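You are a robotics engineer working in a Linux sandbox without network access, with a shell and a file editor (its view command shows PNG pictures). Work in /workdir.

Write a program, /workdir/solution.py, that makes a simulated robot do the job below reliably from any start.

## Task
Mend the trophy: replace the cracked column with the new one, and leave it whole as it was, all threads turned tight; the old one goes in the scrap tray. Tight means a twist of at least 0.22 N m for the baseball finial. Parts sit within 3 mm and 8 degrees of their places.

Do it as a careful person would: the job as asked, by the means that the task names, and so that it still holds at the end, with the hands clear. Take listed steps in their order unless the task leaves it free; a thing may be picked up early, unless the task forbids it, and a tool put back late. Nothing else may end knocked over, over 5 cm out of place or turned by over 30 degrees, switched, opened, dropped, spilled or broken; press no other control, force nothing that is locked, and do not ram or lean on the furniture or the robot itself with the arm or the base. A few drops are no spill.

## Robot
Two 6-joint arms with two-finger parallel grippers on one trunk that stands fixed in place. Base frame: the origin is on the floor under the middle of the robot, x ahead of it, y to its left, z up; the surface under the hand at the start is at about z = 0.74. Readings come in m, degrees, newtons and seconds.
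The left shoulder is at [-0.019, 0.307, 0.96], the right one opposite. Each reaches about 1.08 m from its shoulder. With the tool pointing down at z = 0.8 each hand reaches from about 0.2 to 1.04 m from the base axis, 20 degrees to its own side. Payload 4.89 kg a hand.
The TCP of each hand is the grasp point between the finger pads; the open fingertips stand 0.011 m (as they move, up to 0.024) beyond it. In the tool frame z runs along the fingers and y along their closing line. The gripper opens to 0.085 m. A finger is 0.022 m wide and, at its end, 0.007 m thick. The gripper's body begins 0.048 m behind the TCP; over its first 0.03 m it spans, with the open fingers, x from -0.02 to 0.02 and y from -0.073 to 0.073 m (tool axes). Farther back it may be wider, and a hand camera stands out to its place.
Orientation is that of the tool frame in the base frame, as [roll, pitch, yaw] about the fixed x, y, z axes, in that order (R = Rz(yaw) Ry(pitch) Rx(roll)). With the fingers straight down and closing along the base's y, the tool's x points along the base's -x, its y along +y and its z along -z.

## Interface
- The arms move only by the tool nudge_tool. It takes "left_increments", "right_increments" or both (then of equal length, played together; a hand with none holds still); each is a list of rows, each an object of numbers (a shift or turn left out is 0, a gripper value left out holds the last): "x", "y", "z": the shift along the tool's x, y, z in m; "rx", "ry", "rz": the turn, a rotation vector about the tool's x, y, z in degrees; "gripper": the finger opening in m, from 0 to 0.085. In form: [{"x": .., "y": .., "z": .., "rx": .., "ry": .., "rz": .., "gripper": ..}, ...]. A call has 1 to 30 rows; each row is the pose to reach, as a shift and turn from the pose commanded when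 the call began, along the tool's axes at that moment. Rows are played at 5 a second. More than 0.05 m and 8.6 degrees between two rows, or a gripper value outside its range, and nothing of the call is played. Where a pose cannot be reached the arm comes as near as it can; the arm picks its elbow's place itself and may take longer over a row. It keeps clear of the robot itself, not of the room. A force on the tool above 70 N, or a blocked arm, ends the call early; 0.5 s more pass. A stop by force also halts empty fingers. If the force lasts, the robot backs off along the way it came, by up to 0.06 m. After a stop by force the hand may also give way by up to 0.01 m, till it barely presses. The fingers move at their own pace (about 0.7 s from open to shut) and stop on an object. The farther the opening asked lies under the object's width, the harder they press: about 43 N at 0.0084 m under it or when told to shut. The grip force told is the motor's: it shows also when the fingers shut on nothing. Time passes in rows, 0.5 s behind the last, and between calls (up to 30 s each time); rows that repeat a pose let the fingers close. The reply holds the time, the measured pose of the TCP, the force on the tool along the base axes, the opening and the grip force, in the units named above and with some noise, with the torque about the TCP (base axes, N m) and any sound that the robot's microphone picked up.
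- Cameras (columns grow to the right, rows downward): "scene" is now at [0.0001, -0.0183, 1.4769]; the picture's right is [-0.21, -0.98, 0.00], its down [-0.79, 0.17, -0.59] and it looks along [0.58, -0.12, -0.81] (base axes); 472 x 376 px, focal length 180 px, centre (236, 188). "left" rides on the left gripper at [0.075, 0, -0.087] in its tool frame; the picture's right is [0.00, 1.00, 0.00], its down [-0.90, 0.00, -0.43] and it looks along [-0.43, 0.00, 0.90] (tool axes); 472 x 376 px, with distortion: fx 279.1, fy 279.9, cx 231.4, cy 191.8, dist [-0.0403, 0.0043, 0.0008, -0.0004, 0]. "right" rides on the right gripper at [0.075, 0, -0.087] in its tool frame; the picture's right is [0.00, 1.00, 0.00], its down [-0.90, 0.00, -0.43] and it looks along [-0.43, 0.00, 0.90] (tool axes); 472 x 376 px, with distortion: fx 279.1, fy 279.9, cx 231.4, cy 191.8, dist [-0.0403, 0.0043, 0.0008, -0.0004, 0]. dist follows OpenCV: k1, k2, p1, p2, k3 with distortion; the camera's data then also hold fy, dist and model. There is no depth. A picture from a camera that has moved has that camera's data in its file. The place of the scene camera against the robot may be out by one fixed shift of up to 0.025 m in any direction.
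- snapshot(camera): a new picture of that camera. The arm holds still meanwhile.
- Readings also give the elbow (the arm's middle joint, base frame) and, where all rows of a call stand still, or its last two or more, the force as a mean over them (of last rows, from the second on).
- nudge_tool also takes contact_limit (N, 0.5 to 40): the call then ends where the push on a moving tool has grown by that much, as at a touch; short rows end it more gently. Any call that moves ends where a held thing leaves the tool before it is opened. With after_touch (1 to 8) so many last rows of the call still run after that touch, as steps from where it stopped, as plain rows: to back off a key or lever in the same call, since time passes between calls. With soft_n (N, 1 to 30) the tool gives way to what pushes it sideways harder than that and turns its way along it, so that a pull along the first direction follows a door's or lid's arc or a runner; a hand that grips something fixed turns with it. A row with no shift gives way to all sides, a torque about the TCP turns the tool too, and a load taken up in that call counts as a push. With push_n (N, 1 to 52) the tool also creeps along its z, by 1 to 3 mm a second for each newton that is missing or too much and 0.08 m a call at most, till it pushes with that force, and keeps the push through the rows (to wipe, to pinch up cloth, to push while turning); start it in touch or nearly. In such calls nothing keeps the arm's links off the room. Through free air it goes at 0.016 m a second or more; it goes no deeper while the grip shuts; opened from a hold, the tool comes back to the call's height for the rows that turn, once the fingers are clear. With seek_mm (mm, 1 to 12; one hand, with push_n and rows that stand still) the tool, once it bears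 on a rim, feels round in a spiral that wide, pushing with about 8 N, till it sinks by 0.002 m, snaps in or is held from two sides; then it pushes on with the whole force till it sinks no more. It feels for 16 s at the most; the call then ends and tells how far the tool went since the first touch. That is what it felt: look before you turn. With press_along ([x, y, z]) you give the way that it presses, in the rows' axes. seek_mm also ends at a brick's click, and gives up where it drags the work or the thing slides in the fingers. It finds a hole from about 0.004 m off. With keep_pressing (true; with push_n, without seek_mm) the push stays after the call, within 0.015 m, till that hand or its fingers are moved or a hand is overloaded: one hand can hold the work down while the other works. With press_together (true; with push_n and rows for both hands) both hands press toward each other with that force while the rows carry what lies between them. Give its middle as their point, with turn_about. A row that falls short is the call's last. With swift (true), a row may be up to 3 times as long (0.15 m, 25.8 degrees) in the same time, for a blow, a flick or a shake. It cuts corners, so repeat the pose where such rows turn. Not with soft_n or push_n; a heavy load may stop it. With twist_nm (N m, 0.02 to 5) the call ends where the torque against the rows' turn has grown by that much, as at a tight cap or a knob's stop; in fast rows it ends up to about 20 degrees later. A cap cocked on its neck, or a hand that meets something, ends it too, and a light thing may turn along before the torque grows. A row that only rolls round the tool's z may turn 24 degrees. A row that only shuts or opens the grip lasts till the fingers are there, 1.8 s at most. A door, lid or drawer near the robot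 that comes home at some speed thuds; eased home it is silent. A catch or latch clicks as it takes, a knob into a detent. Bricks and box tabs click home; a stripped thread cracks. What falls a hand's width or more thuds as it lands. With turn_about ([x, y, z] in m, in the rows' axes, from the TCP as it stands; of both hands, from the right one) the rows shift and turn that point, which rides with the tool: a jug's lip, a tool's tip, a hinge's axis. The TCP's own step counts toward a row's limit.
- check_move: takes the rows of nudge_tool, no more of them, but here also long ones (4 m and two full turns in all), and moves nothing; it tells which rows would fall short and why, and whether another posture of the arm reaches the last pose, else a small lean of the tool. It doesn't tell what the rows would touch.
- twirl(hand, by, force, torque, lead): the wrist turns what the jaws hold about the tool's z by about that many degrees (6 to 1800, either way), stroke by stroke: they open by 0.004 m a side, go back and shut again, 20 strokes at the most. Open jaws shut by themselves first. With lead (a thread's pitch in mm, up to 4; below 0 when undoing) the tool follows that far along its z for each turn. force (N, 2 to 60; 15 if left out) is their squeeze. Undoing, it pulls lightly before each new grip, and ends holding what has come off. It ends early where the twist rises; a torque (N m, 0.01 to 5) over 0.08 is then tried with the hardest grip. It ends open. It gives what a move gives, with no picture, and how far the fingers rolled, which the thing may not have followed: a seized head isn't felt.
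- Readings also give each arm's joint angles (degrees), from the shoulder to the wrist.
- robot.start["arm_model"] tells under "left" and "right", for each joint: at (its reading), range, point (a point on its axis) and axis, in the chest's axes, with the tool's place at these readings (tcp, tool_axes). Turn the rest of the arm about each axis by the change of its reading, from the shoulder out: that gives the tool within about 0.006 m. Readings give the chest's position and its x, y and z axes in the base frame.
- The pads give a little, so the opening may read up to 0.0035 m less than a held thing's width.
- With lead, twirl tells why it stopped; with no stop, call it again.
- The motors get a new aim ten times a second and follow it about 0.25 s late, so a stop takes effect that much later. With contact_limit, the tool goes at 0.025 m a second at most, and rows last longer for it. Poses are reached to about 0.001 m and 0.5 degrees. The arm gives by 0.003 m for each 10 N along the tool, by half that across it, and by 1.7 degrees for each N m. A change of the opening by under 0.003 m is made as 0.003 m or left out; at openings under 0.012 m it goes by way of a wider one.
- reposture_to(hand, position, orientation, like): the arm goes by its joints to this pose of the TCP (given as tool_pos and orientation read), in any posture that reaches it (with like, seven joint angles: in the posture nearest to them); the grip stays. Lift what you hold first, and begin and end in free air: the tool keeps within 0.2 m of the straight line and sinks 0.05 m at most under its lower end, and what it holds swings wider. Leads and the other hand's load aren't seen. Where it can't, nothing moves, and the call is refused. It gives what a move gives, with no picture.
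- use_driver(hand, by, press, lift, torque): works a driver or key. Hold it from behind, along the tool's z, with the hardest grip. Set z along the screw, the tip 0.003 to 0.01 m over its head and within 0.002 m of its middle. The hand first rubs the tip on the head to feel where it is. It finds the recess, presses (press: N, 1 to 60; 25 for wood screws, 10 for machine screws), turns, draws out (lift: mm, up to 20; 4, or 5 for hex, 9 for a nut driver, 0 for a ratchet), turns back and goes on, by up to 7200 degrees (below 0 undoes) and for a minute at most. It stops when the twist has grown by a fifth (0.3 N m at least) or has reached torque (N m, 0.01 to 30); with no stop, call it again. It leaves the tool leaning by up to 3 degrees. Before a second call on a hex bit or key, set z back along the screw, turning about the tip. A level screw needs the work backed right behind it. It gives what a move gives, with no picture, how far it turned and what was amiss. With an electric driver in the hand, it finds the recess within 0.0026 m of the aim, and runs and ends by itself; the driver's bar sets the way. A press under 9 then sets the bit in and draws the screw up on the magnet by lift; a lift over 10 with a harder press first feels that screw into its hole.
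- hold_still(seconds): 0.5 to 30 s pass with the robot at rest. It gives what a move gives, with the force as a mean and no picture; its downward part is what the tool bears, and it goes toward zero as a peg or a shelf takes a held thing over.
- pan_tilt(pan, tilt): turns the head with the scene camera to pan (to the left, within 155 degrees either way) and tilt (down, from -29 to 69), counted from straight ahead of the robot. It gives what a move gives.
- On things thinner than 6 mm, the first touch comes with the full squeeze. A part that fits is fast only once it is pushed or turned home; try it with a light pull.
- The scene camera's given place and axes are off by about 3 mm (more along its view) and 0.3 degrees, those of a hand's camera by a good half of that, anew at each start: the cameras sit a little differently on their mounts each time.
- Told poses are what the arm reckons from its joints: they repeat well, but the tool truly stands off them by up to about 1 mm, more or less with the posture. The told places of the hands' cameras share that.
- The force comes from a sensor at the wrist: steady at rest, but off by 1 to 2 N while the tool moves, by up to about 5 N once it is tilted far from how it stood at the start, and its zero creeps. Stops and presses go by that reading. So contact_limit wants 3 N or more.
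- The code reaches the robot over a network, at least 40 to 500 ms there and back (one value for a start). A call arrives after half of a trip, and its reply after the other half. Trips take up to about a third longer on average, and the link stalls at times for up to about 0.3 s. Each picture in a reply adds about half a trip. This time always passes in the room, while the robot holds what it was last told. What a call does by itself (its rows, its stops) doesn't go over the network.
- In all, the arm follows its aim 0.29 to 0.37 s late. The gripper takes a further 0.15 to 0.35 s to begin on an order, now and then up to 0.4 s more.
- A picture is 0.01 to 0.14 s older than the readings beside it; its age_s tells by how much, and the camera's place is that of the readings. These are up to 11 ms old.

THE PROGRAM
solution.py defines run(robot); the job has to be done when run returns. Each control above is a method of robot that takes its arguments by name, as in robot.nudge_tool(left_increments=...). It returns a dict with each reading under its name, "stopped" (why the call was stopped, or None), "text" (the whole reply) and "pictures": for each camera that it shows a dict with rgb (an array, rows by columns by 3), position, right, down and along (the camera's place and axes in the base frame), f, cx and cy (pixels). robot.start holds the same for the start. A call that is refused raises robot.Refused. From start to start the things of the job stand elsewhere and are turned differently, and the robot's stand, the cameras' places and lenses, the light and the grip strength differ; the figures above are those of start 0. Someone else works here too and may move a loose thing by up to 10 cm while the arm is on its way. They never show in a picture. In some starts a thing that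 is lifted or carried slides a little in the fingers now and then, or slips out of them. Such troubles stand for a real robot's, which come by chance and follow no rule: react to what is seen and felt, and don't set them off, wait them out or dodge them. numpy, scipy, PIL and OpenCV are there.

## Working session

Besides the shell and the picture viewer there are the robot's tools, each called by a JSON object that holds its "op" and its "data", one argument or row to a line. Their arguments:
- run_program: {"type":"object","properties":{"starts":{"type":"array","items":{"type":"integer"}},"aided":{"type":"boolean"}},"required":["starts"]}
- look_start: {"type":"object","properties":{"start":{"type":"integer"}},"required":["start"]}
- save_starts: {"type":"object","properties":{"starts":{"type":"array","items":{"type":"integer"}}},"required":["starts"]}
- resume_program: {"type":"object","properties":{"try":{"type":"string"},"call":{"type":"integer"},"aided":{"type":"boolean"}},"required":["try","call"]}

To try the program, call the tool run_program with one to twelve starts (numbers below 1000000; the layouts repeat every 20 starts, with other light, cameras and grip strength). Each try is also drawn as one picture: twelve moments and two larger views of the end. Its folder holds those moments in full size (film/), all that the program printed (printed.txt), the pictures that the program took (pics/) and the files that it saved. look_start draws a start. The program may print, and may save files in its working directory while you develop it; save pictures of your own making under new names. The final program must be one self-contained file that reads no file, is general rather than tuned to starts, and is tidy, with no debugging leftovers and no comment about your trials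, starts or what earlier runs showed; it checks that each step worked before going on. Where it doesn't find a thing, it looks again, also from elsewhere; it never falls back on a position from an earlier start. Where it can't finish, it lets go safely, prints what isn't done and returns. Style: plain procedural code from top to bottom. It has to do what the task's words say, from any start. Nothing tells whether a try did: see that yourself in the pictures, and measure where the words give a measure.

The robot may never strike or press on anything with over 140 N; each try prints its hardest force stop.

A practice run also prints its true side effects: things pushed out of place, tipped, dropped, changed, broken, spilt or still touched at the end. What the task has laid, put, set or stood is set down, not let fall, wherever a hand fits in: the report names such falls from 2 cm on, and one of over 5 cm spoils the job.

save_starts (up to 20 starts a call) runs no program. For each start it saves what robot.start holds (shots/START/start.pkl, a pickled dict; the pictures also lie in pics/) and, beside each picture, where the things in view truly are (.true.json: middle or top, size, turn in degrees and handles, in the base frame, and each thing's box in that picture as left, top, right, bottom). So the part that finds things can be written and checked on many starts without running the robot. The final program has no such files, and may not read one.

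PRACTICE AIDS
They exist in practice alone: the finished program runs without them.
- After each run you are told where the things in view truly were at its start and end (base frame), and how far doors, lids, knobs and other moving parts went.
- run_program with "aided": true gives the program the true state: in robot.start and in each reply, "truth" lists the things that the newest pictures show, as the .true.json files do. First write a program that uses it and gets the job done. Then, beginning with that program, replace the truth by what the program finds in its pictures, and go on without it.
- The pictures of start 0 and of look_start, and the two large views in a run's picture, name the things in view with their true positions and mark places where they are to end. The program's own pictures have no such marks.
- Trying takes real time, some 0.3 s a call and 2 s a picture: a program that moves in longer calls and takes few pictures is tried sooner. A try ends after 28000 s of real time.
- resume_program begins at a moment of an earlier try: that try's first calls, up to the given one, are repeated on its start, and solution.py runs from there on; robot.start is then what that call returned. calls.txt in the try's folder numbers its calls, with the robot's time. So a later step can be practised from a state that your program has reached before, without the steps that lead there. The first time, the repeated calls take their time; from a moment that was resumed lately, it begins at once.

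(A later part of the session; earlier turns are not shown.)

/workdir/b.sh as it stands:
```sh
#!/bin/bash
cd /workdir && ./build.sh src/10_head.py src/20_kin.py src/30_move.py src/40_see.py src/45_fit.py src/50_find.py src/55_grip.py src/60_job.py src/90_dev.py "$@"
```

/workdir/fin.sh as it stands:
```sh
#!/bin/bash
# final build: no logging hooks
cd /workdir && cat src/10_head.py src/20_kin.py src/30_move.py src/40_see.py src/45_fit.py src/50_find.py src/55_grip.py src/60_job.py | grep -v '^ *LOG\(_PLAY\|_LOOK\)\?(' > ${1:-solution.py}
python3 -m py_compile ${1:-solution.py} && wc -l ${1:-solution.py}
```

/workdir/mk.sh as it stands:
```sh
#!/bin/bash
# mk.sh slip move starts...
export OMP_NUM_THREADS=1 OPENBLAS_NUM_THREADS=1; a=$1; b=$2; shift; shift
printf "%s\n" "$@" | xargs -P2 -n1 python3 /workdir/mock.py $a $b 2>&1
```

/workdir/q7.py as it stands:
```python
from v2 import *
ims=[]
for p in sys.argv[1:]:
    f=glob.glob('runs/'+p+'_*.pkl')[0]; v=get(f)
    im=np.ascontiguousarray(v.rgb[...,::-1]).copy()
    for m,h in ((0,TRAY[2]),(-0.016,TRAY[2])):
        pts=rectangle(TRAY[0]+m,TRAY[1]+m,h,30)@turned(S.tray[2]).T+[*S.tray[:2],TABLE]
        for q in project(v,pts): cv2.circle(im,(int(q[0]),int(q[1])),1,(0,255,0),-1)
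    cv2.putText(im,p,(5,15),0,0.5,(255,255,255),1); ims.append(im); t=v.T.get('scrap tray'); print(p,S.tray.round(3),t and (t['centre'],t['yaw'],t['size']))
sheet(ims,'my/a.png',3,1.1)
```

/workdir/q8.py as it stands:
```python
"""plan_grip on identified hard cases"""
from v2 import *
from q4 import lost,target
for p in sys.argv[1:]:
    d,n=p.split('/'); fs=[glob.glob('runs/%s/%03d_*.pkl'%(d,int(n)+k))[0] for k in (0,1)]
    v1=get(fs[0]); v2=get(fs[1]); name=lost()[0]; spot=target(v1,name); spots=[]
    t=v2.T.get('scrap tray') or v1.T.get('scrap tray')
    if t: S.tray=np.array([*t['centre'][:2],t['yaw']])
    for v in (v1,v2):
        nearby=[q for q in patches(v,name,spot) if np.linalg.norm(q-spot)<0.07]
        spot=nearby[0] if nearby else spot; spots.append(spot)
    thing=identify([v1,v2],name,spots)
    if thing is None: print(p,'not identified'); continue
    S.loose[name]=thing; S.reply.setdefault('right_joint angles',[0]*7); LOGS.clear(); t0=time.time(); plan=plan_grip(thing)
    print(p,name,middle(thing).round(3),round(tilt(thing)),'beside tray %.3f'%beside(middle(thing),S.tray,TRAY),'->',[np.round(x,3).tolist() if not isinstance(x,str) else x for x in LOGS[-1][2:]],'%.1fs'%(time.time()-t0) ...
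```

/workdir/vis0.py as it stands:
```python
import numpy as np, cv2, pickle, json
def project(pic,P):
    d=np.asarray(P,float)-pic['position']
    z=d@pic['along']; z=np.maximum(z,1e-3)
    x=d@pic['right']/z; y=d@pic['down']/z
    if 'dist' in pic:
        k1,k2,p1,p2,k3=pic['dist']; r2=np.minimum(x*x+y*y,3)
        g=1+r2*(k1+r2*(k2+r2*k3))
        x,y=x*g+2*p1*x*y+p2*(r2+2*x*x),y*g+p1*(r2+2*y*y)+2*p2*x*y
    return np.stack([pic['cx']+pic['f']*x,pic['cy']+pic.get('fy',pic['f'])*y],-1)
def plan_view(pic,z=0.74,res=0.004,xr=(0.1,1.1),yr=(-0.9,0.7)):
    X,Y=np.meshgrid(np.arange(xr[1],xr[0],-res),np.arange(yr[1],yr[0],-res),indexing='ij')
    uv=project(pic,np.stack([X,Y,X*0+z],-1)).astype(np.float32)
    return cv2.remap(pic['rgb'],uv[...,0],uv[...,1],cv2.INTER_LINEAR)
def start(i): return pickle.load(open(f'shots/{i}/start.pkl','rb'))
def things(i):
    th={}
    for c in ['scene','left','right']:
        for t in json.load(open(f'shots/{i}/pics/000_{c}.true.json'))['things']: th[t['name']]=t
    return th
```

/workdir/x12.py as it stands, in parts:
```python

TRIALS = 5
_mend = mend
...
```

```bash
cd /workdir; sed -i 's/np.round(x,3).tolist() if not isinstance(x,str) else x/np.round(np.array(x,float),3).tolist()/' q8.py; export OMP_NUM_THREADS=1 OPENBLAS_NUM_THREADS=1; python3 q8.py 026_start401/052 026_start402/072 026_start404/025 026_start405/039 026_start406/066 026_start406/084 026_start408/054 026_start409/083 026_start411/088 026_start411/131 026_start412/024 026_start415/045 026_start419/060
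```

```text
026_start401/052 column ring [ 0.354 -0.066  0.777] 1 beside tray 0.236 -> [158.127, [0.36, -0.065, 0.796, 189.99, 27.0, 0.0], 0.049, 0.075, 1.0] 0.0s
026_start402/072 marble disc [0.485 0.029 0.799] 90 beside tray 0.141 -> [581.076, [0.482, 0.04, 0.809, 102.463, -49.699, -4.834], 0.058, 0.084, 0.0] 0.4s
026_start404/025 finial [0.513 0.236 0.768] 0 beside tray -0.024 -> [782.011, [0.513, 0.236, 0.793, 96.0, -0.0, 0.0], 0.035, 0.061, 0.0] 0.4s
026_start405/039 cracked column [ 0.535 -0.094  0.759] 90 beside tray 0.264 -> [534.193, [0.538, -0.089, 0.77, -131.329, 30.075, 7.656], 0.042, 0.068, 0.0] 0.3s
026_start406/066 finial [0.436 0.344 0.766] 142 beside tray -0.017 -> [1168.055, [0.435, 0.33, 0.777, 87.304, 32.09, -4.035], 0.035, 0.061, 0.0] 0.4s
026_start406/084 finial [ 0.561 -0.201  0.757] 78 beside tray 0.418 -> [631.565, [0.562, -0.189, 0.775, -47.564, 6.833, -26.636], 0.035, 0.061, 0.0] 0.3s
026_start408/054 cup riser [0.494 0.235 0.761] 106 beside tray -0.025 -> [759.127, [0.49, 0.229, 0.777, 90.632, 26.606, -17.043], 0.04, 0.066, 0.0] 0.3s
026_start409/083 cup riser [0.409 0.25  0.761] 105 beside tray -0.034 -> [975.331, [0.415, 0.247, 0.775, 1.698, 5.349, 11.975], 0.04, 0.066, 0.0] 0.2s
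026_start411/088 marble disc [0.389 0.19  0.751] 0 beside tray -0.064 -> [85.172, [0.392, 0.186, 0.767, 130.0, 27.0, 0.0], 0.058, 0.084, 1.0] 0.0s
026_start411/131 marble disc [0.44  0.244 0.768] 43 beside tray -0.017 -> [572.869, [0.436, 0.237, 0.781, 128.669, 12.567, -30.387], 0.058, 0.084, 0.0] 0.3s
026_start412/024 cup riser [0.472 0.09  0.757] 0 beside tray -0.044 -> [230.253, [0.478, 0.087, 0.77, 150.0, 27.0, 0.0], 0.04, 0.05, 1.0] 0.0s
026_start415/045 cup riser [ 0.557 -0.195  0.788] 105 beside tray 0.265 -> [657.4, [0.554, -0.196, 0.805, 28.895, 35.257, -0.831], 0.04, 0.066, 0.0] 0.3s
026_start419/060 finial [0.497 0.188 0.761] 81 beside tray -0.023 -> [2199.643, [0.496, 0.178, 0.776, -79.642, -18.363, 9.068], 0.048, 0.074, 0.0] 0.2s
```

```bash
cd /workdir; ./fin.sh my/cand.py; python3 lint.py my/cand.py; ./b.sh >/dev/null; sed -n 1,30p mock.py | cut -c1-170; time timeout 550 ./mk.sh 0 0 0 1 2 3 4 5 6 7 2>&1 | cut -c1-200 | tail -20
```

```text
1758 my/cand.py
unused top ['run']
lathe shadows {'seat'}
S attrs never read set()
"""kinematic mock with a painter renderer and chance troubles"""
import sys,os,copy,numpy as np,pickle,importlib.util,time,cv2,traceback,io,contextlib
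from types import SimpleNamespace as NS
from scipy.spatial.transform import Rotation as Rot
import vis0
def load():
    spec=importlib.util.spec_from_file_location('sol','/workdir/solution.py'); M=importlib.util.module_from_spec(spec); spec.loader.exec_module(M); return M
COL={'gold':(205,160,60),'dark':(62,72,92),'blue':(35,55,130),'white':(215,218,228),None:(120,120,125)}
def lathe_quads(shape,n=28):
    o=shape.outline; a=np.arange(n+1)*2*np.pi/n; Q=[];dark=[]
    for k,((r0,z0),(r1,z1)) in enumerate(zip(o,o[1:])):
        m=max(1,int(abs(z1-z0)/0.008))
        for j in range(m):
            ra,rb=r0+(r1-r0)*j/m,r0+(r1-r0)*(j+1)/m; za,zb=z0+(z1-z0)*j/m,z0+(z1-z0)*(j+1)/m
            P=lambda r,z,a:np.stack([r*np.cos(a),r*np.sin(a),z+0*a],-1)
            Q.append(np.stack([P(ra,za,a[:-1]),P(ra,za,a[1:]),P(rb,zb,a[1:]),P(rb,zb,a[:-1])],1))
            dark+=[0.55 if min(r0,r1)==0 else (0.6 if shape.colour in('dark','blue') and 0.004<abs(z1-z0)<0.005 else 1)]*n
    return np.vstack(Q),np.array(dark)
def box_quads(lo,hi,cell=0.012):
    Q=[]
    for ax in range(3):
        u,v=(ax+1)%3,(ax+2)%3
        us,vs=[np.linspace(lo[k],hi[k],int((hi[k]-lo[k])/cell)+2) for k in (u,v)]
        for side,w in ((-1,lo[ax]),(1,hi[ax])):
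            for u0,u1 in zip(us,us[1:]):
                for v0,v1 in zip(vs,vs[1:]):
                    q=np.zeros((4,3)); q[:,ax]=w; q[:,u]=[u0,u1,u1,u0]; q[:,v]=[v0,v0,v1,v1]; Q.append(q[::side])
    return np.array(Q)
class Mock:
    class Refused(Exception): pass
0 OK sim 673 calls 295 pics 75 cpu 48 room -0.013 gap 0.003 231 |  | done 
1 OK sim 677 calls 297 pics 75 cpu 53 room 0.008 gap 0.003 236 |  | done 
2 OK sim 682 calls 300 pics 79 cpu 52 room 0.012 gap 0.003 239 |  | done 
3 OK sim 678 calls 295 pics 75 cpu 53 room -0.003 gap 0.003 232 |  | done 
4 OK sim 662 calls 292 pics 75 cpu 56 room 0.005 gap 0.003 230 |  | done 
5 OK sim 653 calls 292 pics 75 cpu 54 room 0.031 gap 0.003 227 |  | done 
6 OK sim 681 calls 296 pics 75 cpu 57 room -0.001 gap 0.003 232 |  | done 
7 OK sim 691 calls 298 pics 75 cpu 59 room -0.025 gap 0.003 249 |  | done 
real	3m45.896s
user	7m15.036s
sys	0m1.291s
```

```bash
cd /workdir; history 2>/dev/null | tail -1; grep -n "slip\|move" mock.py | head -12 | cut -c1-200; time timeout 570 ./mk.sh 0.01 0.3 8 9 10 11 12 13 14 15 2>&1 | cut -c1-330 | tail -20
```

```text
31:    def __init__(s,i,seed,slip,move):
32:        s.M=M=load(); s.rng=np.random.default_rng(seed); s.slip,s.move=slip,move
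185:                if s.rng.random()<s.slip: s.note('SLIP',s.held.name); s.release(True); s.w=max(s.w-0.01,0)
186:                elif s.rng.random()<s.slip*3 and not s.onrod(s.inhand()):
187:                    b=M.move_bodies([s.held],s.rng.normal(0,0.0015,3)*[1,0,1],[0,s.rng.normal(0,0.04),0],M.middle(s.held))[0]; s.held=b; s.log('MOCK slide')
188:            if d>0.01 and W.loose and s.rng.random()<s.move:
197:    slip,move=float(sys.argv[1]),float(sys.argv[2])
199:        os.chdir('/workdir'); m=Mock(i%20,i,slip,move); P=load(); M=m.M
8 FAIL sim 994 calls 371 pics 174 cpu 215 room -0.006 gap -0.019 179 | 1:MOVED new column [0.032 0.068 0.   ]; 1:MOVED new column [0.006 0.006 0.   ]; 2:MOVED new column [0.016 0.    0.   ]; 21:MOVED new column [0.017 0.067 0.   ]; 22:MOVED new column [-0.006  0.032  0.   ]; 22:MOVED new column [ 0.006 -0.033  0.   ]; 27:MOVED n
9 OK sim 1355 calls 505 pics 231 cpu 336 room -0.013 gap -0.01 286 | 1:MOVED new column [-0.02   0.029  0.   ]; 1:MOVED new column [0.055 0.064 0.   ]; 20:MOVED new column [0.009 0.041 0.   ]; 21:MOVED new column [0.052 0.006 0.   ]; 21:MOVED new column [-0.034  0.025  0.   ]; 21:MOVED new column [-0.043  0.022  0.   ]; 27:MOVED
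11 FAIL sim 319 calls 76 pics 70 cpu 131 room -0.011 gap 0.02 209 | 1:MOVED new column [-0.009  0.011  0.   ]; 18:MOVED new column [-0.008 -0.042  0.   ]; 19:MOVED new column [-0.037  0.01   0.   ]; 21:MOVED new column [-0.045  0.069  0.   ]; 21:MOVED new column [-0.062 -0.05   0.   ]; 21:MOVED new column [0.063 0.025 0.   ]; 22
10 OK sim 1204 calls 446 pics 192 cpu 306 room -0.02 gap 0.0 234 | 1:MOVED new column [-0.031 -0.017  0.   ]; 3:MOVED new column [0.068 0.008 0.   ]; 3:MOVED new column [-0.055  0.009  0.   ]; 3:MOVED new column [-0.01   0.049  0.   ]; 4:MOVED new column [-0.047 -0.062  0.   ]; 5:MOVED new column [ 0.015 -0.032  0.   ]; 5:MOVED 
real	9m30.014s
user	0m0.011s
sys	0m0.009s
```

```bash
cd /workdir; pkill -f mock.py; pkill xargs; sleep 1; (./mk.sh 0.015 0.01 8 9 10 11 12 13 14 15 16 17 18 19 > my/mock1.txt 2>&1 &) ; sleep 560; cut -c1-420 my/mock1.txt
```

```text
9 FAIL sim 772 calls 298 pics 117 cpu 131 room -0.012 gap -0.013 170 | 167:MOVED new column [0.053 0.062 0.   ]; 170:SLIP finial; 170:landed finial [ 0.457 -0.211  0.764] 0; 209:SLIP urn; 209:landed urn [ 0.55  -0.34   0.772] 120; 235:SLIP cup riser; 235:let fall on rod cup riser 0.0196; 263:SLIP cup riser; 263:landed cup riser [0.482 0.009 0.758] 105; 265:MOVED cup riser [-0.044  0.028  0.   ]; 287:MOVED cup riser [
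8 OK sim 955 calls 396 pics 136 cpu 152 room -0.013 gap -0.009 551 | 1:MOVED new column [0.032 0.068 0.   ]; 174:SLIP finial; 174:landed finial [ 0.641 -0.218  0.757] 82; 201:MOVED new column [-0.054  0.005  0.   ]; 251:MOVED finial [-0.004 -0.064  0.   ]; 259:SLIP marble disc; 259:let fall on rod marble disc 0.004; 273:MOVED new column [ 0.01  -0.068  0.   ]; 284:SLIP marble disc; 284:let fall on rod marble disc 0.0
10 OK sim 1138 calls 452 pics 167 cpu 182 room 0.006 gap -0.006 739 | 3:MOVED new column [0.068 0.008 0.   ]; 4:MOVED new column [-0.055  0.009  0.   ]; 170:MOVED new column [-0.027  0.07   0.   ]; 197:SLIP urn; 197:landed urn [ 0.515 -0.353  0.764] 0; 264:SLIP marble disc; 264:landed marble disc [ 0.612 -0.413  0.747] 0; 297:SLIP column ring; 297:landed column ring [ 0.482 -0.073  0.746] 0; 343:SLIP cracked column; 
11 FAIL sim 1290 calls 481 pics 223 cpu 302 room -0.009 gap -0.003 1216 | 229:SLIP cup riser; 229:landed cup riser [ 0.325 -0.054  0.753] 180; 269:SLIP marble disc; 269:landed marble disc [ 0.458 -0.321  0.747] 0; 312:SLIP column ring; 312:landed column ring [ 0.484 -0.489  0.746] 0; 358:MOVED cup riser [ 0.047 -0.     0.   ]; 358:MOVED column ring [-0.04   0.021  0.   ]; 362:MOVED column ring [-0.046  0.015  0.   ];
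```

```bash
cd /workdir; ps aux | grep "mock.py" | grep -v grep | wc -l; cut -c1-70 my/mock1.txt; echo; grep FAIL my/mock1.txt | sed 's/; /\n   /g' | cut -c1-700; sed -n 194,225p mock.py | cut -c1-220
```

```text
3
9 FAIL sim 772 calls 298 pics 117 cpu 131 room -0.012 gap -0.013 170 |
8 OK sim 955 calls 396 pics 136 cpu 152 room -0.013 gap -0.009 551 | 1
10 OK sim 1138 calls 452 pics 167 cpu 182 room 0.006 gap -0.006 739 | 
11 FAIL sim 1290 calls 481 pics 223 cpu 302 room -0.009 gap -0.003 121
13 FAIL sim 1116 calls 388 pics 169 cpu 177 room -0.013 gap -0.011 324
12 OK sim 1553 calls 577 pics 259 cpu 377 room -0.014 gap -0.0 663 | 1

9 FAIL sim 772 calls 298 pics 117 cpu 131 room -0.012 gap -0.013 170 | 167:MOVED new column [0.053 0.062 0.   ]
   170:SLIP finial
   170:landed finial [ 0.457 -0.211  0.764] 0
   209:SLIP urn
   209:landed urn [ 0.55  -0.34   0.772] 120
   235:SLIP cup riser
   235:let fall on rod cup riser 0.0196
   263:SLIP cup riser
   263:landed cup riser [0.482 0.009 0.758] 105
   265:MOVED cup riser [-0.044  0.028  0.   ]
   287:MOVED cup riser [-0.023 -0.017  0.   ]
   311:MOVED urn [-0.041 -0.049  0.   ]
   327:MOVED urn [0.082 0.01  0.   ]
   384:MOVED new column [-0.04   0.049  0.   ]
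   427:SLIP new column
   427:let fall on rod new column 0.0498
   462:SLIP new column
   462:landed new column [0.501  | finial slipped out of the fingers. urn slipped out of the fingers. cup riser slipped out of the fingers. cup riser slipped out of the fingers. new column is not where it was. new column slipped out of the fingers. new column slipped out of the fingers. new column slipped out of the fingers. new column slipped out of the fingers. new column slipped out of the fingers. new column slipped out of the fingers. new column slipped out of the fingers. new column slipped out of the fingers. new column slipped out of the fingers. new column slipped out of the fingers. Stopped: the new column slipped out
11 FAIL sim 1290 calls 481 pics 223 cpu 302 room -0.009 gap -0.003 1216 | 229:SLIP cup riser
   229:landed cup riser [ 0.325 -0.054  0.753] 180
   269:SLIP marble disc
   269:landed marble disc [ 0.458 -0.321  0.747] 0
   312:SLIP column ring
   312:landed column ring [ 0.484 -0.489  0.746] 0
   358:MOVED cup riser [ 0.047 -0.     0.   ]
   358:MOVED column ring [-0.04   0.021  0.   ]
   362:MOVED column ring [-0.046  0.015  0.   ]
   475:MOVED cup riser [-0.032  0.056  0.   ]
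   490:SLIP marble disc
   490:landed marble disc [ 0.431 -0.324  0.747] 0
   492:MOVED urn [ 0.056 -0.027  0.   ]
   504:MOVED marble disc [-0.067 -0.043  0.   ]
   513:MOVED cup riser [-0.047  0.039  0.   ]
   533:SLIP m | cup riser slipped out of the fingers. marble disc slipped out of the fingers. column ring slipped out of the fingers. column ring is not where it was. marble disc slipped out of the fingers. marble disc slipped out of the fingers. marble disc slipped out of the fingers. cup riser is not where it was. cup riser slipped out of the fingers. cup riser slipped out of the fingers. cup riser slipped out of the fingers. cup riser slipped out of the fingers. urn is not where it was. urn slipped out of the fingers. urn slipped out of the fingers. urn slipped out of the fingers. urn slipped out of the fi
13 FAIL sim 1116 calls 388 pics 169 cpu 177 room -0.013 gap -0.011 324 | 180:MOVED new column [-0.068  0.012  0.   ]
   200:SLIP urn
   200:let fall on rod urn 0.028
   206:MOVED finial [-0.06  -0.046  0.   ]
   227:SLIP urn
   227:landed urn [ 0.445 -0.299  0.772] 120
   286:SLIP marble disc
   286:let fall on rod marble disc 0.0387
   323:SLIP marble disc
   323:landed marble disc [ 0.528 -0.516  0.747] 0
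   358:SLIP column ring
   358:let fall on rod column ring 0.0512
   392:MOVED urn [-0.006  0.035  0.   ]
   397:SLIP column ring
   397:landed column ring [ 0.629 -0.584  0.746] 0
   409:MOVED marble disc [-0.033  0.018  0.   ]
   428:MOVED marble disc [-0.052  0.07   0.   ]
   436:SLIP cracked | urn slipped out of the fingers. urn slipped out of the fingers. marble disc slipped out of the fingers. marble disc slipped out of the fingers. column ring slipped out of the fingers. column ring slipped out of the fingers. cracked column slipped out of the fingers. cracked column slipped out of the fingers. cracked column slipped out of the fingers. cracked column slipped out of the fingers. new column is not where it was. column ring is not where it was. column ring slipped out of the fingers. column ring slipped out of the fingers. column ring slipped out of the fingers. column ring slipped
        return dict(s.r)
NEWAT={}
if __name__=='__main__':
    slip,move=float(sys.argv[1]),float(sys.argv[2])
    for i in map(int,sys.argv[3:]):
        os.chdir('/workdir'); m=Mock(i%20,i,slip,move); P=load(); M=m.M
        os.system(f'rm -rf /tmp/mock/{i}'); os.makedirs(f'/tmp/mock/{i}'); os.chdir(f'/tmp/mock/{i}'); t=time.process_time(); out=io.StringIO()
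        try:
            with contextlib.redirect_stdout(out): P.run(m)
        except Exception: print(i,traceback.format_exc()[-900:])
        W=M.S; ok=W.stack==[M.NEW,M.RING,M.DISC,M.RISER,M.URN,M.FINIAL] and W.unscrewed==0 and m.tight and abs(M.wrap(m.urnyaw-W.trophy[2],180))<6 and abs(M.underside(W.loose[M.OLD])-0.744)<1e-3
        print(i,'OK' if ok else 'FAIL','sim',round(m.t),'calls',m.calls,'pics',m.pics,'cpu',round(time.process_time()-t),'room',round(m.minroom,3),'gap',round(m.mingap,3),m.where,'|','; '.join(m.ev)[:600],'|',out.getvalu
```

```bash
cd /workdir; pkill xargs; pkill -f mock.py; sed -i 's/^TRIALS = 5/TRIALS = 4/' x12.py; ./b.sh x12.py; python3 -m py_compile solution.py && echo built
```

```text
1871 solution.py
built
```

{"op": "run_program", "data": {
  "starts": [401,404,405,411,412,415,419,417],
  "aided": true
}}

```text
start 401: the program ran to its end; ended at 698 s after 319 calls; force stops 0; side effects: none; picture: runs/027_start401/film.png
truly, at the start (base frame, m): trophy base middle [0.313, -0.101, 0.849], turned -121.0 degrees; new column middle [0.529, -0.001, 0.775], turned -43.0 degrees; marble disc middle [0.313, -0.101, 0.866], turned -121.0 degrees; cup riser middle [0.313, -0.101, 0.886], turned -121.0 degrees; trophy urn middle [0.313, -0.101, 0.923], turned -121.0 degrees; baseball finial middle [0.313, -0.101, 0.971], turned -121.0 degrees; cracked column middle [0.313, -0.101, 0.812], turned -121.0 degrees; scrap top [0.41, 0.24, 0.744], turned -90.0 degrees; trophy leaflet middle [0.737, -0.2, 0.873], turned -110.0 degrees
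truly, at the end (base frame, m): trophy base middle [0.313, -0.1, 0.849], turned -121.0 degrees; new column middle [0.529, -0.001, 0.775], turned -43.0 degrees; column ring middle [0.313, -0.101, 0.853], turned 21.0 degrees; marble disc middle [0.574, -0.099, 0.747], turned -49.0 degrees; cup riser middle [0.476, -0.339, 0.753], turned 176.0 degrees; trophy urn middle [0.415, 0.041, 0.764], turned -165.0 degrees; baseball finial middle [0.454, -0.179, 0.764], turned -108.0 degrees; cracked column middle [0.313, -0.101, 0.812], turned -121.0 degrees; scrap top [0.41, 0.24, 0.744], turned -90.0 degrees
TEST column ring
trial 0 leaflet 0.11 -60 None
  back on after 71 s
trial 1 base 0.13 0 ([0.354, -0.064, 0.777], 180)
  back on after 67 s
trial 2 leaflet 0.1 -40 ([0.646, -0.097, 0.746], 180)
  back on after 64 s
trial 3 free 0.06 -60 ([0.536, -0.159, 0.746], 0)
  back on after 72 s
The trophy is mended, and the cracked column is in the scrap tray.

start 404: the program ran to its end; ended at 814 s after 409 calls; force stops 0; side effects: none; picture: runs/027_start404/film.png
truly, at the start (base frame, m): trophy base middle [0.407, -0.303, 0.849], turned -23.0 degrees; new column middle [0.572, -0.429, 0.775], turned 74.0 degrees; column ring middle [0.407, -0.303, 0.853], turned -23.0 degrees; marble disc middle [0.407, -0.303, 0.866], turned -23.0 degrees; cup riser middle [0.407, -0.303, 0.886], turned -23.0 degrees; trophy urn middle [0.407, -0.303, 0.923], turned -23.0 degrees; baseball finial middle [0.407, -0.303, 0.971], turned -23.0 degrees; cracked column middle [0.407, -0.303, 0.812], turned -23.0 degrees; scrap top [0.46, 0.19, 0.744], turned -90.0 degrees
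truly, at the end (base frame, m): trophy base middle [0.408, -0.302, 0.849], turned -23.0 degrees; new column middle [0.572, -0.429, 0.775], turned 74.0 degrees; column ring middle [0.408, -0.302, 0.853], turned -23.0 degrees; marble disc middle [0.408, -0.302, 0.866], turned -23.0 degrees; cup riser middle [0.408, -0.302, 0.886], turned -22.0 degrees; trophy urn middle [0.408, -0.302, 0.923], turned -22.0 degrees; baseball finial middle [0.408, -0.302, 0.978], turned 22.0 degrees; cracked column middle [0.408, -0.302, 0.812], turned -23.0 degrees; scrap top [0.458, 0.19, 0.744], turned -90.0 degrees
TEST finial
trial 0 tray 0.13 0 ([0.402, 0.182, 0.76], 82)
  back on after 153 s
trial 1 leaflet 0.13 0 ([0.656, 0.07, 0.757], 81)
  back on after 143 s
trial 2 leaflet 0.08 -60 ([0.547, -0.085, 0.756], 81)
  back on after 88 s
trial 3 part 0.13 20 ([0.607, -0.599, 0.757], 78)
  back on after 88 s
The trophy is mended, and the cracked column is in the scrap tray.

start 405: the program ran to its end; ended at 890 s after 432 calls; force stops 0; side effects: none; picture: runs/027_start405/film.png
truly, at the start (base frame, m): trophy base middle [0.604, -0.21, 0.849], turned -114.0 degrees; new column middle [0.448, -0.094, 0.775], turned 41.0 degrees; column ring middle [0.604, -0.21, 0.853], turned -114.0 degrees; marble disc middle [0.604, -0.21, 0.866], turned -114.0 degrees; cup riser middle [0.604, -0.21, 0.886], turned -114.0 degrees; trophy urn middle [0.604, -0.21, 0.923], turned -114.0 degrees; baseball finial middle [0.604, -0.21, 0.971], turned -114.0 degrees; cracked column middle [0.604, -0.21, 0.812], turned -114.0 degrees; scrap top [0.46, 0.24, 0.744], turned -90.0 degrees
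truly, at the end (base frame, m): trophy base middle [0.604, -0.209, 0.849], turned -113.0 degrees; new column middle [0.448, -0.098, 0.775], turned 39.0 degrees; column ring middle [0.453, 0.058, 0.746], turned -81.0 degrees; marble disc middle [0.654, -0.483, 0.747], turned -111.0 degrees; cup riser middle [0.574, -0.022, 0.753], turned -139.0 degrees; trophy urn middle [0.713, -0.343, 0.764], turned -171.0 degrees; baseball finial middle [0.554, -0.383, 0.764], turned -100.0 degrees; cracked column middle [0.603, -0.209, 0.812], turned 118.0 degrees; scrap top [0.46, 0.241, 0.744], turned -90.0 degrees; trophy leaflet middle [0.809, -0.028, 0.873], turned -88.0 degrees
TEST cracked column
trial 0 part 0.08 -60 ([0.463, -0.054, 0.759], 90)
Mishap: the cracked column does not stand where it was set down.
  back on after 143 s
trial 1 part 0.13 -40 ([0.557, -0.522, 0.759], 90)
  back on after 87 s
trial 2 tray 0.13 40 ([0.409, 0.266, 0.779], 180)
  back on after 134 s
trial 3 part 0.13 40 ([0.538, -0.148, 0.759], 90)
  back on after 88 s
The trophy is mended, and the cracked column is in the scrap tray.

start 411: the program ran to its end; ended at 1238 s after 488 calls; force stops 0; side effects: none; picture: runs/027_start411/film.png
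truly, at the start (base frame, m): trophy base middle [0.383, -0.188, 0.849], turned -15.0 degrees; new column middle [0.473, -0.419, 0.775], turned 163.0 degrees; column ring middle [0.383, -0.188, 0.853], turned -15.0 degrees; marble disc middle [0.383, -0.188, 0.866], turned -15.0 degrees; cup riser middle [0.383, -0.188, 0.886], turned -15.0 degrees; trophy urn middle [0.383, -0.188, 0.923], turned -15.0 degrees; baseball finial middle [0.383, -0.188, 0.971], turned -15.0 degrees; cracked column middle [0.383, -0.188, 0.812], turned -15.0 degrees; scrap top [0.41, 0.19, 0.744], turned -90.0 degrees; trophy leaflet middle [0.654, -0.145, 0.873], turned -101.0 degrees; scrap tray middle [0.41, 0.19, 0.755], turned -90.0 degrees
truly, at the end (base frame, m): trophy base middle [0.384, -0.188, 0.849], turned -14.0 degrees; new column middle [0.474, -0.419, 0.775], turned 165.0 degrees; column ring middle [0.383, -0.187, 0.853], turned -14.0 degrees; marble disc middle [0.484, -0.419, 0.817], turned 160.0 degrees; cup riser middle [0.332, -0.028, 0.753], turned 30.0 degrees; trophy urn middle [0.473, 0.012, 0.764], turned 12.0 degrees; baseball finial middle [0.612, -0.468, 0.764], turned -7.0 degrees; cracked column middle [0.384, -0.187, 0.812], turned -14.0 degrees; scrap top [0.409, 0.19, 0.744], turned -90.0 degrees; scrap tray middle [0.409, 0.19, 0.755], turned -90.0 degrees; trophy leaflet middle [0.654, -0.145, 0.873], turned -101.0 degrees
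TEST marble disc
trial 0 base 0.11 -60 ([0.354, -0.102, 0.747], 180)
  back on after 60 s
trial 1 tray 0.1 0 None
  back on after 59 s
trial 2 tray 0.09 0 ([0.397, 0.181, 0.751], 180)
  back on after 161 s
trial 3 free 0.13 40 ([0.484, -0.419, 0.817], 180)
Mishap: the marble disc was not found.
Mishap: the marble disc was not found.
Mishap: the marble disc was not found.
Stopped: the marble disc was not found. Not done: mounting the cracked column, mounting the column ring, mounting the marble disc, the last tightening and check.

start 412: the program ran to its end; ended at 450 s after 204 calls; force stops 0; side effects: none; picture: runs/027_start412/film.png
truly, at the start (base frame, m): trophy base middle [0.431, -0.166, 0.849], turned -86.0 degrees; new column middle [0.543, -0.147, 0.775], turned -153.0 degrees; marble disc middle [0.431, -0.166, 0.866], turned -86.0 degrees; cup riser middle [0.431, -0.166, 0.886], turned -86.0 degrees; trophy urn middle [0.431, -0.166, 0.923], turned -86.0 degrees; baseball finial middle [0.431, -0.166, 0.971], turned -86.0 degrees; cracked column middle [0.431, -0.166, 0.812], turned -86.0 degrees; scrap top [0.467, 0.046, 0.744], turned -166.0 degrees; scrap tray middle [0.467, 0.046, 0.755], turned -166.0 degrees
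truly, at the end (base frame, m): trophy base middle [0.428, -0.166, 0.849], turned -83.0 degrees; new column middle [0.543, -0.147, 0.775], turned -153.0 degrees; column ring middle [0.428, -0.166, 0.853], turned -83.0 degrees; marble disc middle [0.428, -0.166, 0.866], turned -83.0 degrees; cup riser middle [0.484, 0.106, 0.757], turned -12.0 degrees; trophy urn middle [0.525, -0.455, 0.764], turned 161.0 degrees; baseball finial middle [0.544, -0.315, 0.764], turned -79.0 degrees; cracked column middle [0.428, -0.166, 0.812], turned -83.0 degrees; scrap top [0.467, 0.046, 0.744], turned -166.0 degrees; scrap tray middle [0.467, 0.046, 0.755], turned -166.0 degrees; trophy leaflet middle [0.74, -0.133, 0.873], turned -73.0 degrees
TEST cup riser
trial 0 tray 0.08 40 ([0.484, 0.106, 0.757], 0)
Mishap: the fingers cannot get at the cup riser.
Mishap: the fingers cannot get at the cup riser.
Mishap: the fingers cannot get at the cup riser.
Mishap: the fingers cannot get at the cup riser.
Mishap: the fingers cannot get at the cup riser.
Mishap: the fingers cannot get at the cup riser.
Mishap: the fingers cannot get at the cup riser.
Mishap: the fingers cannot get at the cup riser.
Stopped: the fingers cannot get at the cup riser. Not done: mounting the cracked column, mounting the column ring, mounting the marble disc, mounting the cup riser, the last tightening and check.

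start 415: the program ran to its end; ended at 863 s after 381 calls; force stops 0; side effects: none; picture: runs/027_start415/film.png
truly, at the start (base frame, m): trophy base middle [0.605, -0.171, 0.849], turned -110.0 degrees; new column middle [0.473, -0.172, 0.775], turned -80.0 degrees; column ring middle [0.605, -0.171, 0.853], turned -110.0 degrees; marble disc middle [0.605, -0.171, 0.866], turned -110.0 degrees; cup riser middle [0.605, -0.171, 0.886], turned -110.0 degrees; trophy urn middle [0.605, -0.171, 0.923], turned -110.0 degrees; baseball finial middle [0.605, -0.171, 0.971], turned -110.0 degrees; cracked column middle [0.605, -0.171, 0.812], turned -110.0 degrees; scrap top [0.46, 0.14, 0.744], turned -90.0 degrees
truly, at the end (base frame, m): trophy base middle [0.603, -0.171, 0.849], turned -108.0 degrees; new column middle [0.473, -0.172, 0.775], turned -80.0 degrees; column ring middle [0.603, -0.171, 0.853], turned -108.0 degrees; marble disc middle [0.603, -0.171, 0.866], turned -108.0 degrees; cup riser middle [0.603, -0.171, 0.886], turned -68.0 degrees; trophy urn middle [0.637, -0.37, 0.764], turned -170.0 degrees; baseball finial middle [0.518, -0.331, 0.764], turned -72.0 degrees; cracked column middle [0.603, -0.171, 0.812], turned -108.0 degrees; scrap top [0.46, 0.14, 0.744], turned -90.0 degrees; trophy leaflet middle [0.841, -0.3, 0.873], turned -87.0 degrees
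TEST cup riser
trial 0 leaflet 0.09 -60 ([0.717, -0.213, 0.757], 105)
  back on after 110 s
trial 1 base 0.08 -60 ([0.563, -0.205, 0.788], 105)
  back on after 109 s
trial 2 part 0.06 -60 ([0.561, -0.348, 0.757], 105)
  back on after 108 s
trial 3 leaflet 0.07 -40 ([0.68, -0.409, 0.757], 105)
Mishap: the cup riser does not stand where it was set down.
  back on after 165 s
The trophy is mended, and the cracked column is in the scrap tray.

start 419: the program ran to its end; ended at 795 s after 408 calls; force stops 0; side effects: none; picture: runs/027_start419/film.png
truly, at the start (base frame, m): trophy base middle [0.476, -0.239, 0.849], turned -86.0 degrees; new column middle [0.433, -0.485, 0.775], turned -95.0 degrees; column ring middle [0.476, -0.239, 0.853], turned -86.0 degrees; marble disc middle [0.476, -0.239, 0.866], turned -86.0 degrees; cup riser middle [0.476, -0.239, 0.886], turned -86.0 degrees; trophy urn middle [0.476, -0.239, 0.923], turned -86.0 degrees; baseball finial middle [0.476, -0.239, 0.971], turned -86.0 degrees; cracked column middle [0.476, -0.239, 0.812], turned -86.0 degrees; scrap top [0.51, 0.14, 0.744], turned -90.0 degrees; scrap tray middle [0.51, 0.14, 0.755], turned -90.0 degrees
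truly, at the end (base frame, m): trophy base middle [0.476, -0.239, 0.849], turned -86.0 degrees; new column middle [0.433, -0.485, 0.775], turned -95.0 degrees; column ring middle [0.476, -0.239, 0.853], turned -85.0 degrees; marble disc middle [0.476, -0.239, 0.866], turned -85.0 degrees; cup riser middle [0.476, -0.239, 0.886], turned -85.0 degrees; trophy urn middle [0.476, -0.239, 0.923], turned -85.0 degrees; baseball finial middle [0.476, -0.239, 0.978], turned -144.0 degrees; cracked column middle [0.476, -0.239, 0.812], turned -86.0 degrees; scrap top [0.51, 0.142, 0.744], turned -90.0 degrees
TEST finial
trial 0 base 0.08 0 ([0.551, -0.262, 0.764], 0)
  back on after 101 s
setup the finial slipped out of the fingers
trial 1 leaflet 0.05 40 ([0.55, -0.078, 0.757], 78)
  back on after 99 s
trial 2 tray 0.13 -60 ([0.541, 0.242, 0.756], 82)
  back on after 152 s
trial 3 leaflet 0.13 20 ([0.775, -0.287, 0.756], 82)
Mishap: the finial slipped out of the fingers.
  back on after 159 s
The trophy is mended, and the cracked column is in the scrap tray.

start 417: the program ran to its end; ended at 782 s after 395 calls; force stops 0; side effects: none; picture: runs/027_start417/film.png
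truly, at the start (base frame, m): trophy base middle [0.552, -0.211, 0.849], turned -127.0 degrees; new column middle [0.41, -0.066, 0.775], turned -139.0 degrees; column ring middle [0.552, -0.211, 0.853], turned -127.0 degrees; marble disc middle [0.552, -0.211, 0.866], turned -127.0 degrees; cup riser middle [0.552, -0.211, 0.886], turned -127.0 degrees; trophy urn middle [0.552, -0.211, 0.923], turned -127.0 degrees; baseball finial middle [0.552, -0.211, 0.971], turned -127.0 degrees; cracked column middle [0.552, -0.211, 0.812], turned -127.0 degrees; scrap top [0.41, 0.19, 0.744], turned -90.0 degrees; scrap tray middle [0.41, 0.19, 0.755], turned -90.0 degrees
truly, at the end (base frame, m): trophy base middle [0.553, -0.212, 0.849], turned -127.0 degrees; new column middle [0.41, -0.066, 0.775], turned -139.0 degrees; column ring middle [0.553, -0.212, 0.853], turned -127.0 degrees; marble disc middle [0.553, -0.212, 0.866], turned -126.0 degrees; cup riser middle [0.553, -0.212, 0.886], turned -126.0 degrees; trophy urn middle [0.553, -0.212, 0.923], turned -126.0 degrees; baseball finial middle [0.553, -0.212, 0.978], turned -120.0 degrees; cracked column middle [0.553, -0.212, 0.812], turned -127.0 degrees; scrap top [0.41, 0.193, 0.744], turned -90.0 degrees; trophy leaflet middle [0.78, -0.039, 0.873], turned -94.0 degrees
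TEST finial
trial 0 base 0.11 0 ([0.619, -0.23, 0.756], 82)
Mishap: the finial does not stand where it was set down.
  back on after 149 s
trial 1 leaflet 0.12 0 ([0.497, -0.049, 0.756], 82)
  back on after 96 s
trial 2 free 0.11 20 ([0.413, -0.142, 0.756], 81)
  back on after 84 s
trial 3 tray 0.09 0 ([0.438, 0.18, 0.76], 81)
  back on after 154 s
The trophy is mended, and the cracked column is in the scrap tray.
```

```bash
cd /workdir; grep -n "^identify\|^plan_grip\|^tray" runs/027_start412/log.txt | tail -8 | cut -c1-200; ls runs/027_start412/*inspect* | head -4; ls runs/027_start411/*search* | tail -32 | head -3;  ls runs/027_start411/*inspect* | tail -22 | head -22 | cut -c18-22 | tr '\n' ' '; grep -n "^identify" runs/027_start411/log.txt | tail -12 | cut -c1-160
```

```text
346:tray [0.5, 0.0, 15.0]
347:plan_grip cup riser 102389.8 [0.5, 0.1, 0.8, 70.0, 27.0, 0.0] 0.0396 0.0496 True
365:identify cup riser [0.4837, 0.1063, 0.7573] 0.4703 0.7441 0.8730000257492065 1.0695
370:tray [0.5, 0.0, 15.0]
371:plan_grip cup riser 100000.0
389:identify cup riser [0.4838, 0.1059, 0.7576] 0.4114 0.7445 0.8428999781608582 1.0867
394:tray [0.5, 0.0, 13.5]
395:plan_grip cup riser 100947.1 [0.5, 0.1, 0.8, 72.0, -0.0, 0.0] 0.0396 0.0496 False
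runs/027_start412/006_inspect.look_at_right_none.pkl
runs/027_start412/007_inspect.look_at_right_none.pkl
runs/027_start412/024_inspect.look_at_right_none.pkl
runs/027_start412/025_inspect.look_at_right_none.pkl
runs/027_start411/068_search.look_at_right_none.pkl
runs/027_start411/071_search.look_at_right_none.pkl
runs/027_start411/086_search.look_at_right_none.pkl
/136_ /137_ /144_ /145_ /146_ /147_ /148_ /149_ /150_ /151_ /152_ /153_ /155_ /156_ /158_ /159_ /160_ /161_ /165_ /166_ /170_ /171_ 719:identify marble disc [0.4891, -0.4475, 0.7643] 43.7 0.7404 0.23510000109672546 0.2593
738:identify marble disc [0.4919, -0.4031, 0.7655] 60.8 0.7376 0.2874000072479248 0.387
768:identify marble disc [0.3773, -0.0235, 0.7725] 51.1 0.7465 0.1736000031232834 0.2307
775:identify marble disc [0.2902, -0.0302, 0.768] 74.6 0.7386 0.2076999992132187 0.2681
782:identify marble disc [0.4629, -0.4754, 0.767] 66.8 0.7383 0.121799997985363 0.1708
789:identify marble disc [0.3479, -0.1584, 0.7967] 49.9 0.7711 0.35519999265670776 0.6321
797:identify marble disc [0.4242, -0.2116, 0.7953] 48.0 0.7702 0.43869999051094055 0.7583
808:identify marble disc [0.4954, -0.4455, 0.7697] 58.5 0.7422 0.24490000307559967 0.298
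818:identify marble disc [0.3, -0.0334, 0.7648] 69.9 0.7357 0.2727999985218048 0.3495
825:identify marble disc [0.2313, -0.0604, 0.7723] 89.6 0.7434 0.18809999525547028 0.2427
841:identify marble disc [0.4888, -0.4079, 0.7683] 92.2 0.7392 0.3273000121116638 0.4676
857:identify marble disc [0.4123, 0.1105, 0.7628] 48.1 0.7376 0.3328999876976013 0.5448
```

```bash
cd /workdir; a=$(ls runs/027_start412/*inspect* | sed -n 3p | cut -d/ -f3 | cut -c1-3); b=$(ls runs/027_start412/*inspect* | sed -n 4p | cut -d/ -f3 | cut -c1-3); c=$(ls runs/027_start411/*search* | tail -30 | head -1 | cut -d/ -f3 | cut -c1-3); python3 q7.py 027_start412/$a 027_start412/$b 027_start411/$c
```

```text
027_start412/024 [ 0.464  0.038 14.5  ] ([0.467, 0.046, 0.755], -166.0, [0.14, 0.17, 0.03])
027_start412/025 [ 0.464  0.038 14.5  ] ([0.467, 0.046, 0.755], -166.0, [0.14, 0.17, 0.03])
027_start411/086 [ 0.411  0.191 88.5  ] None
```

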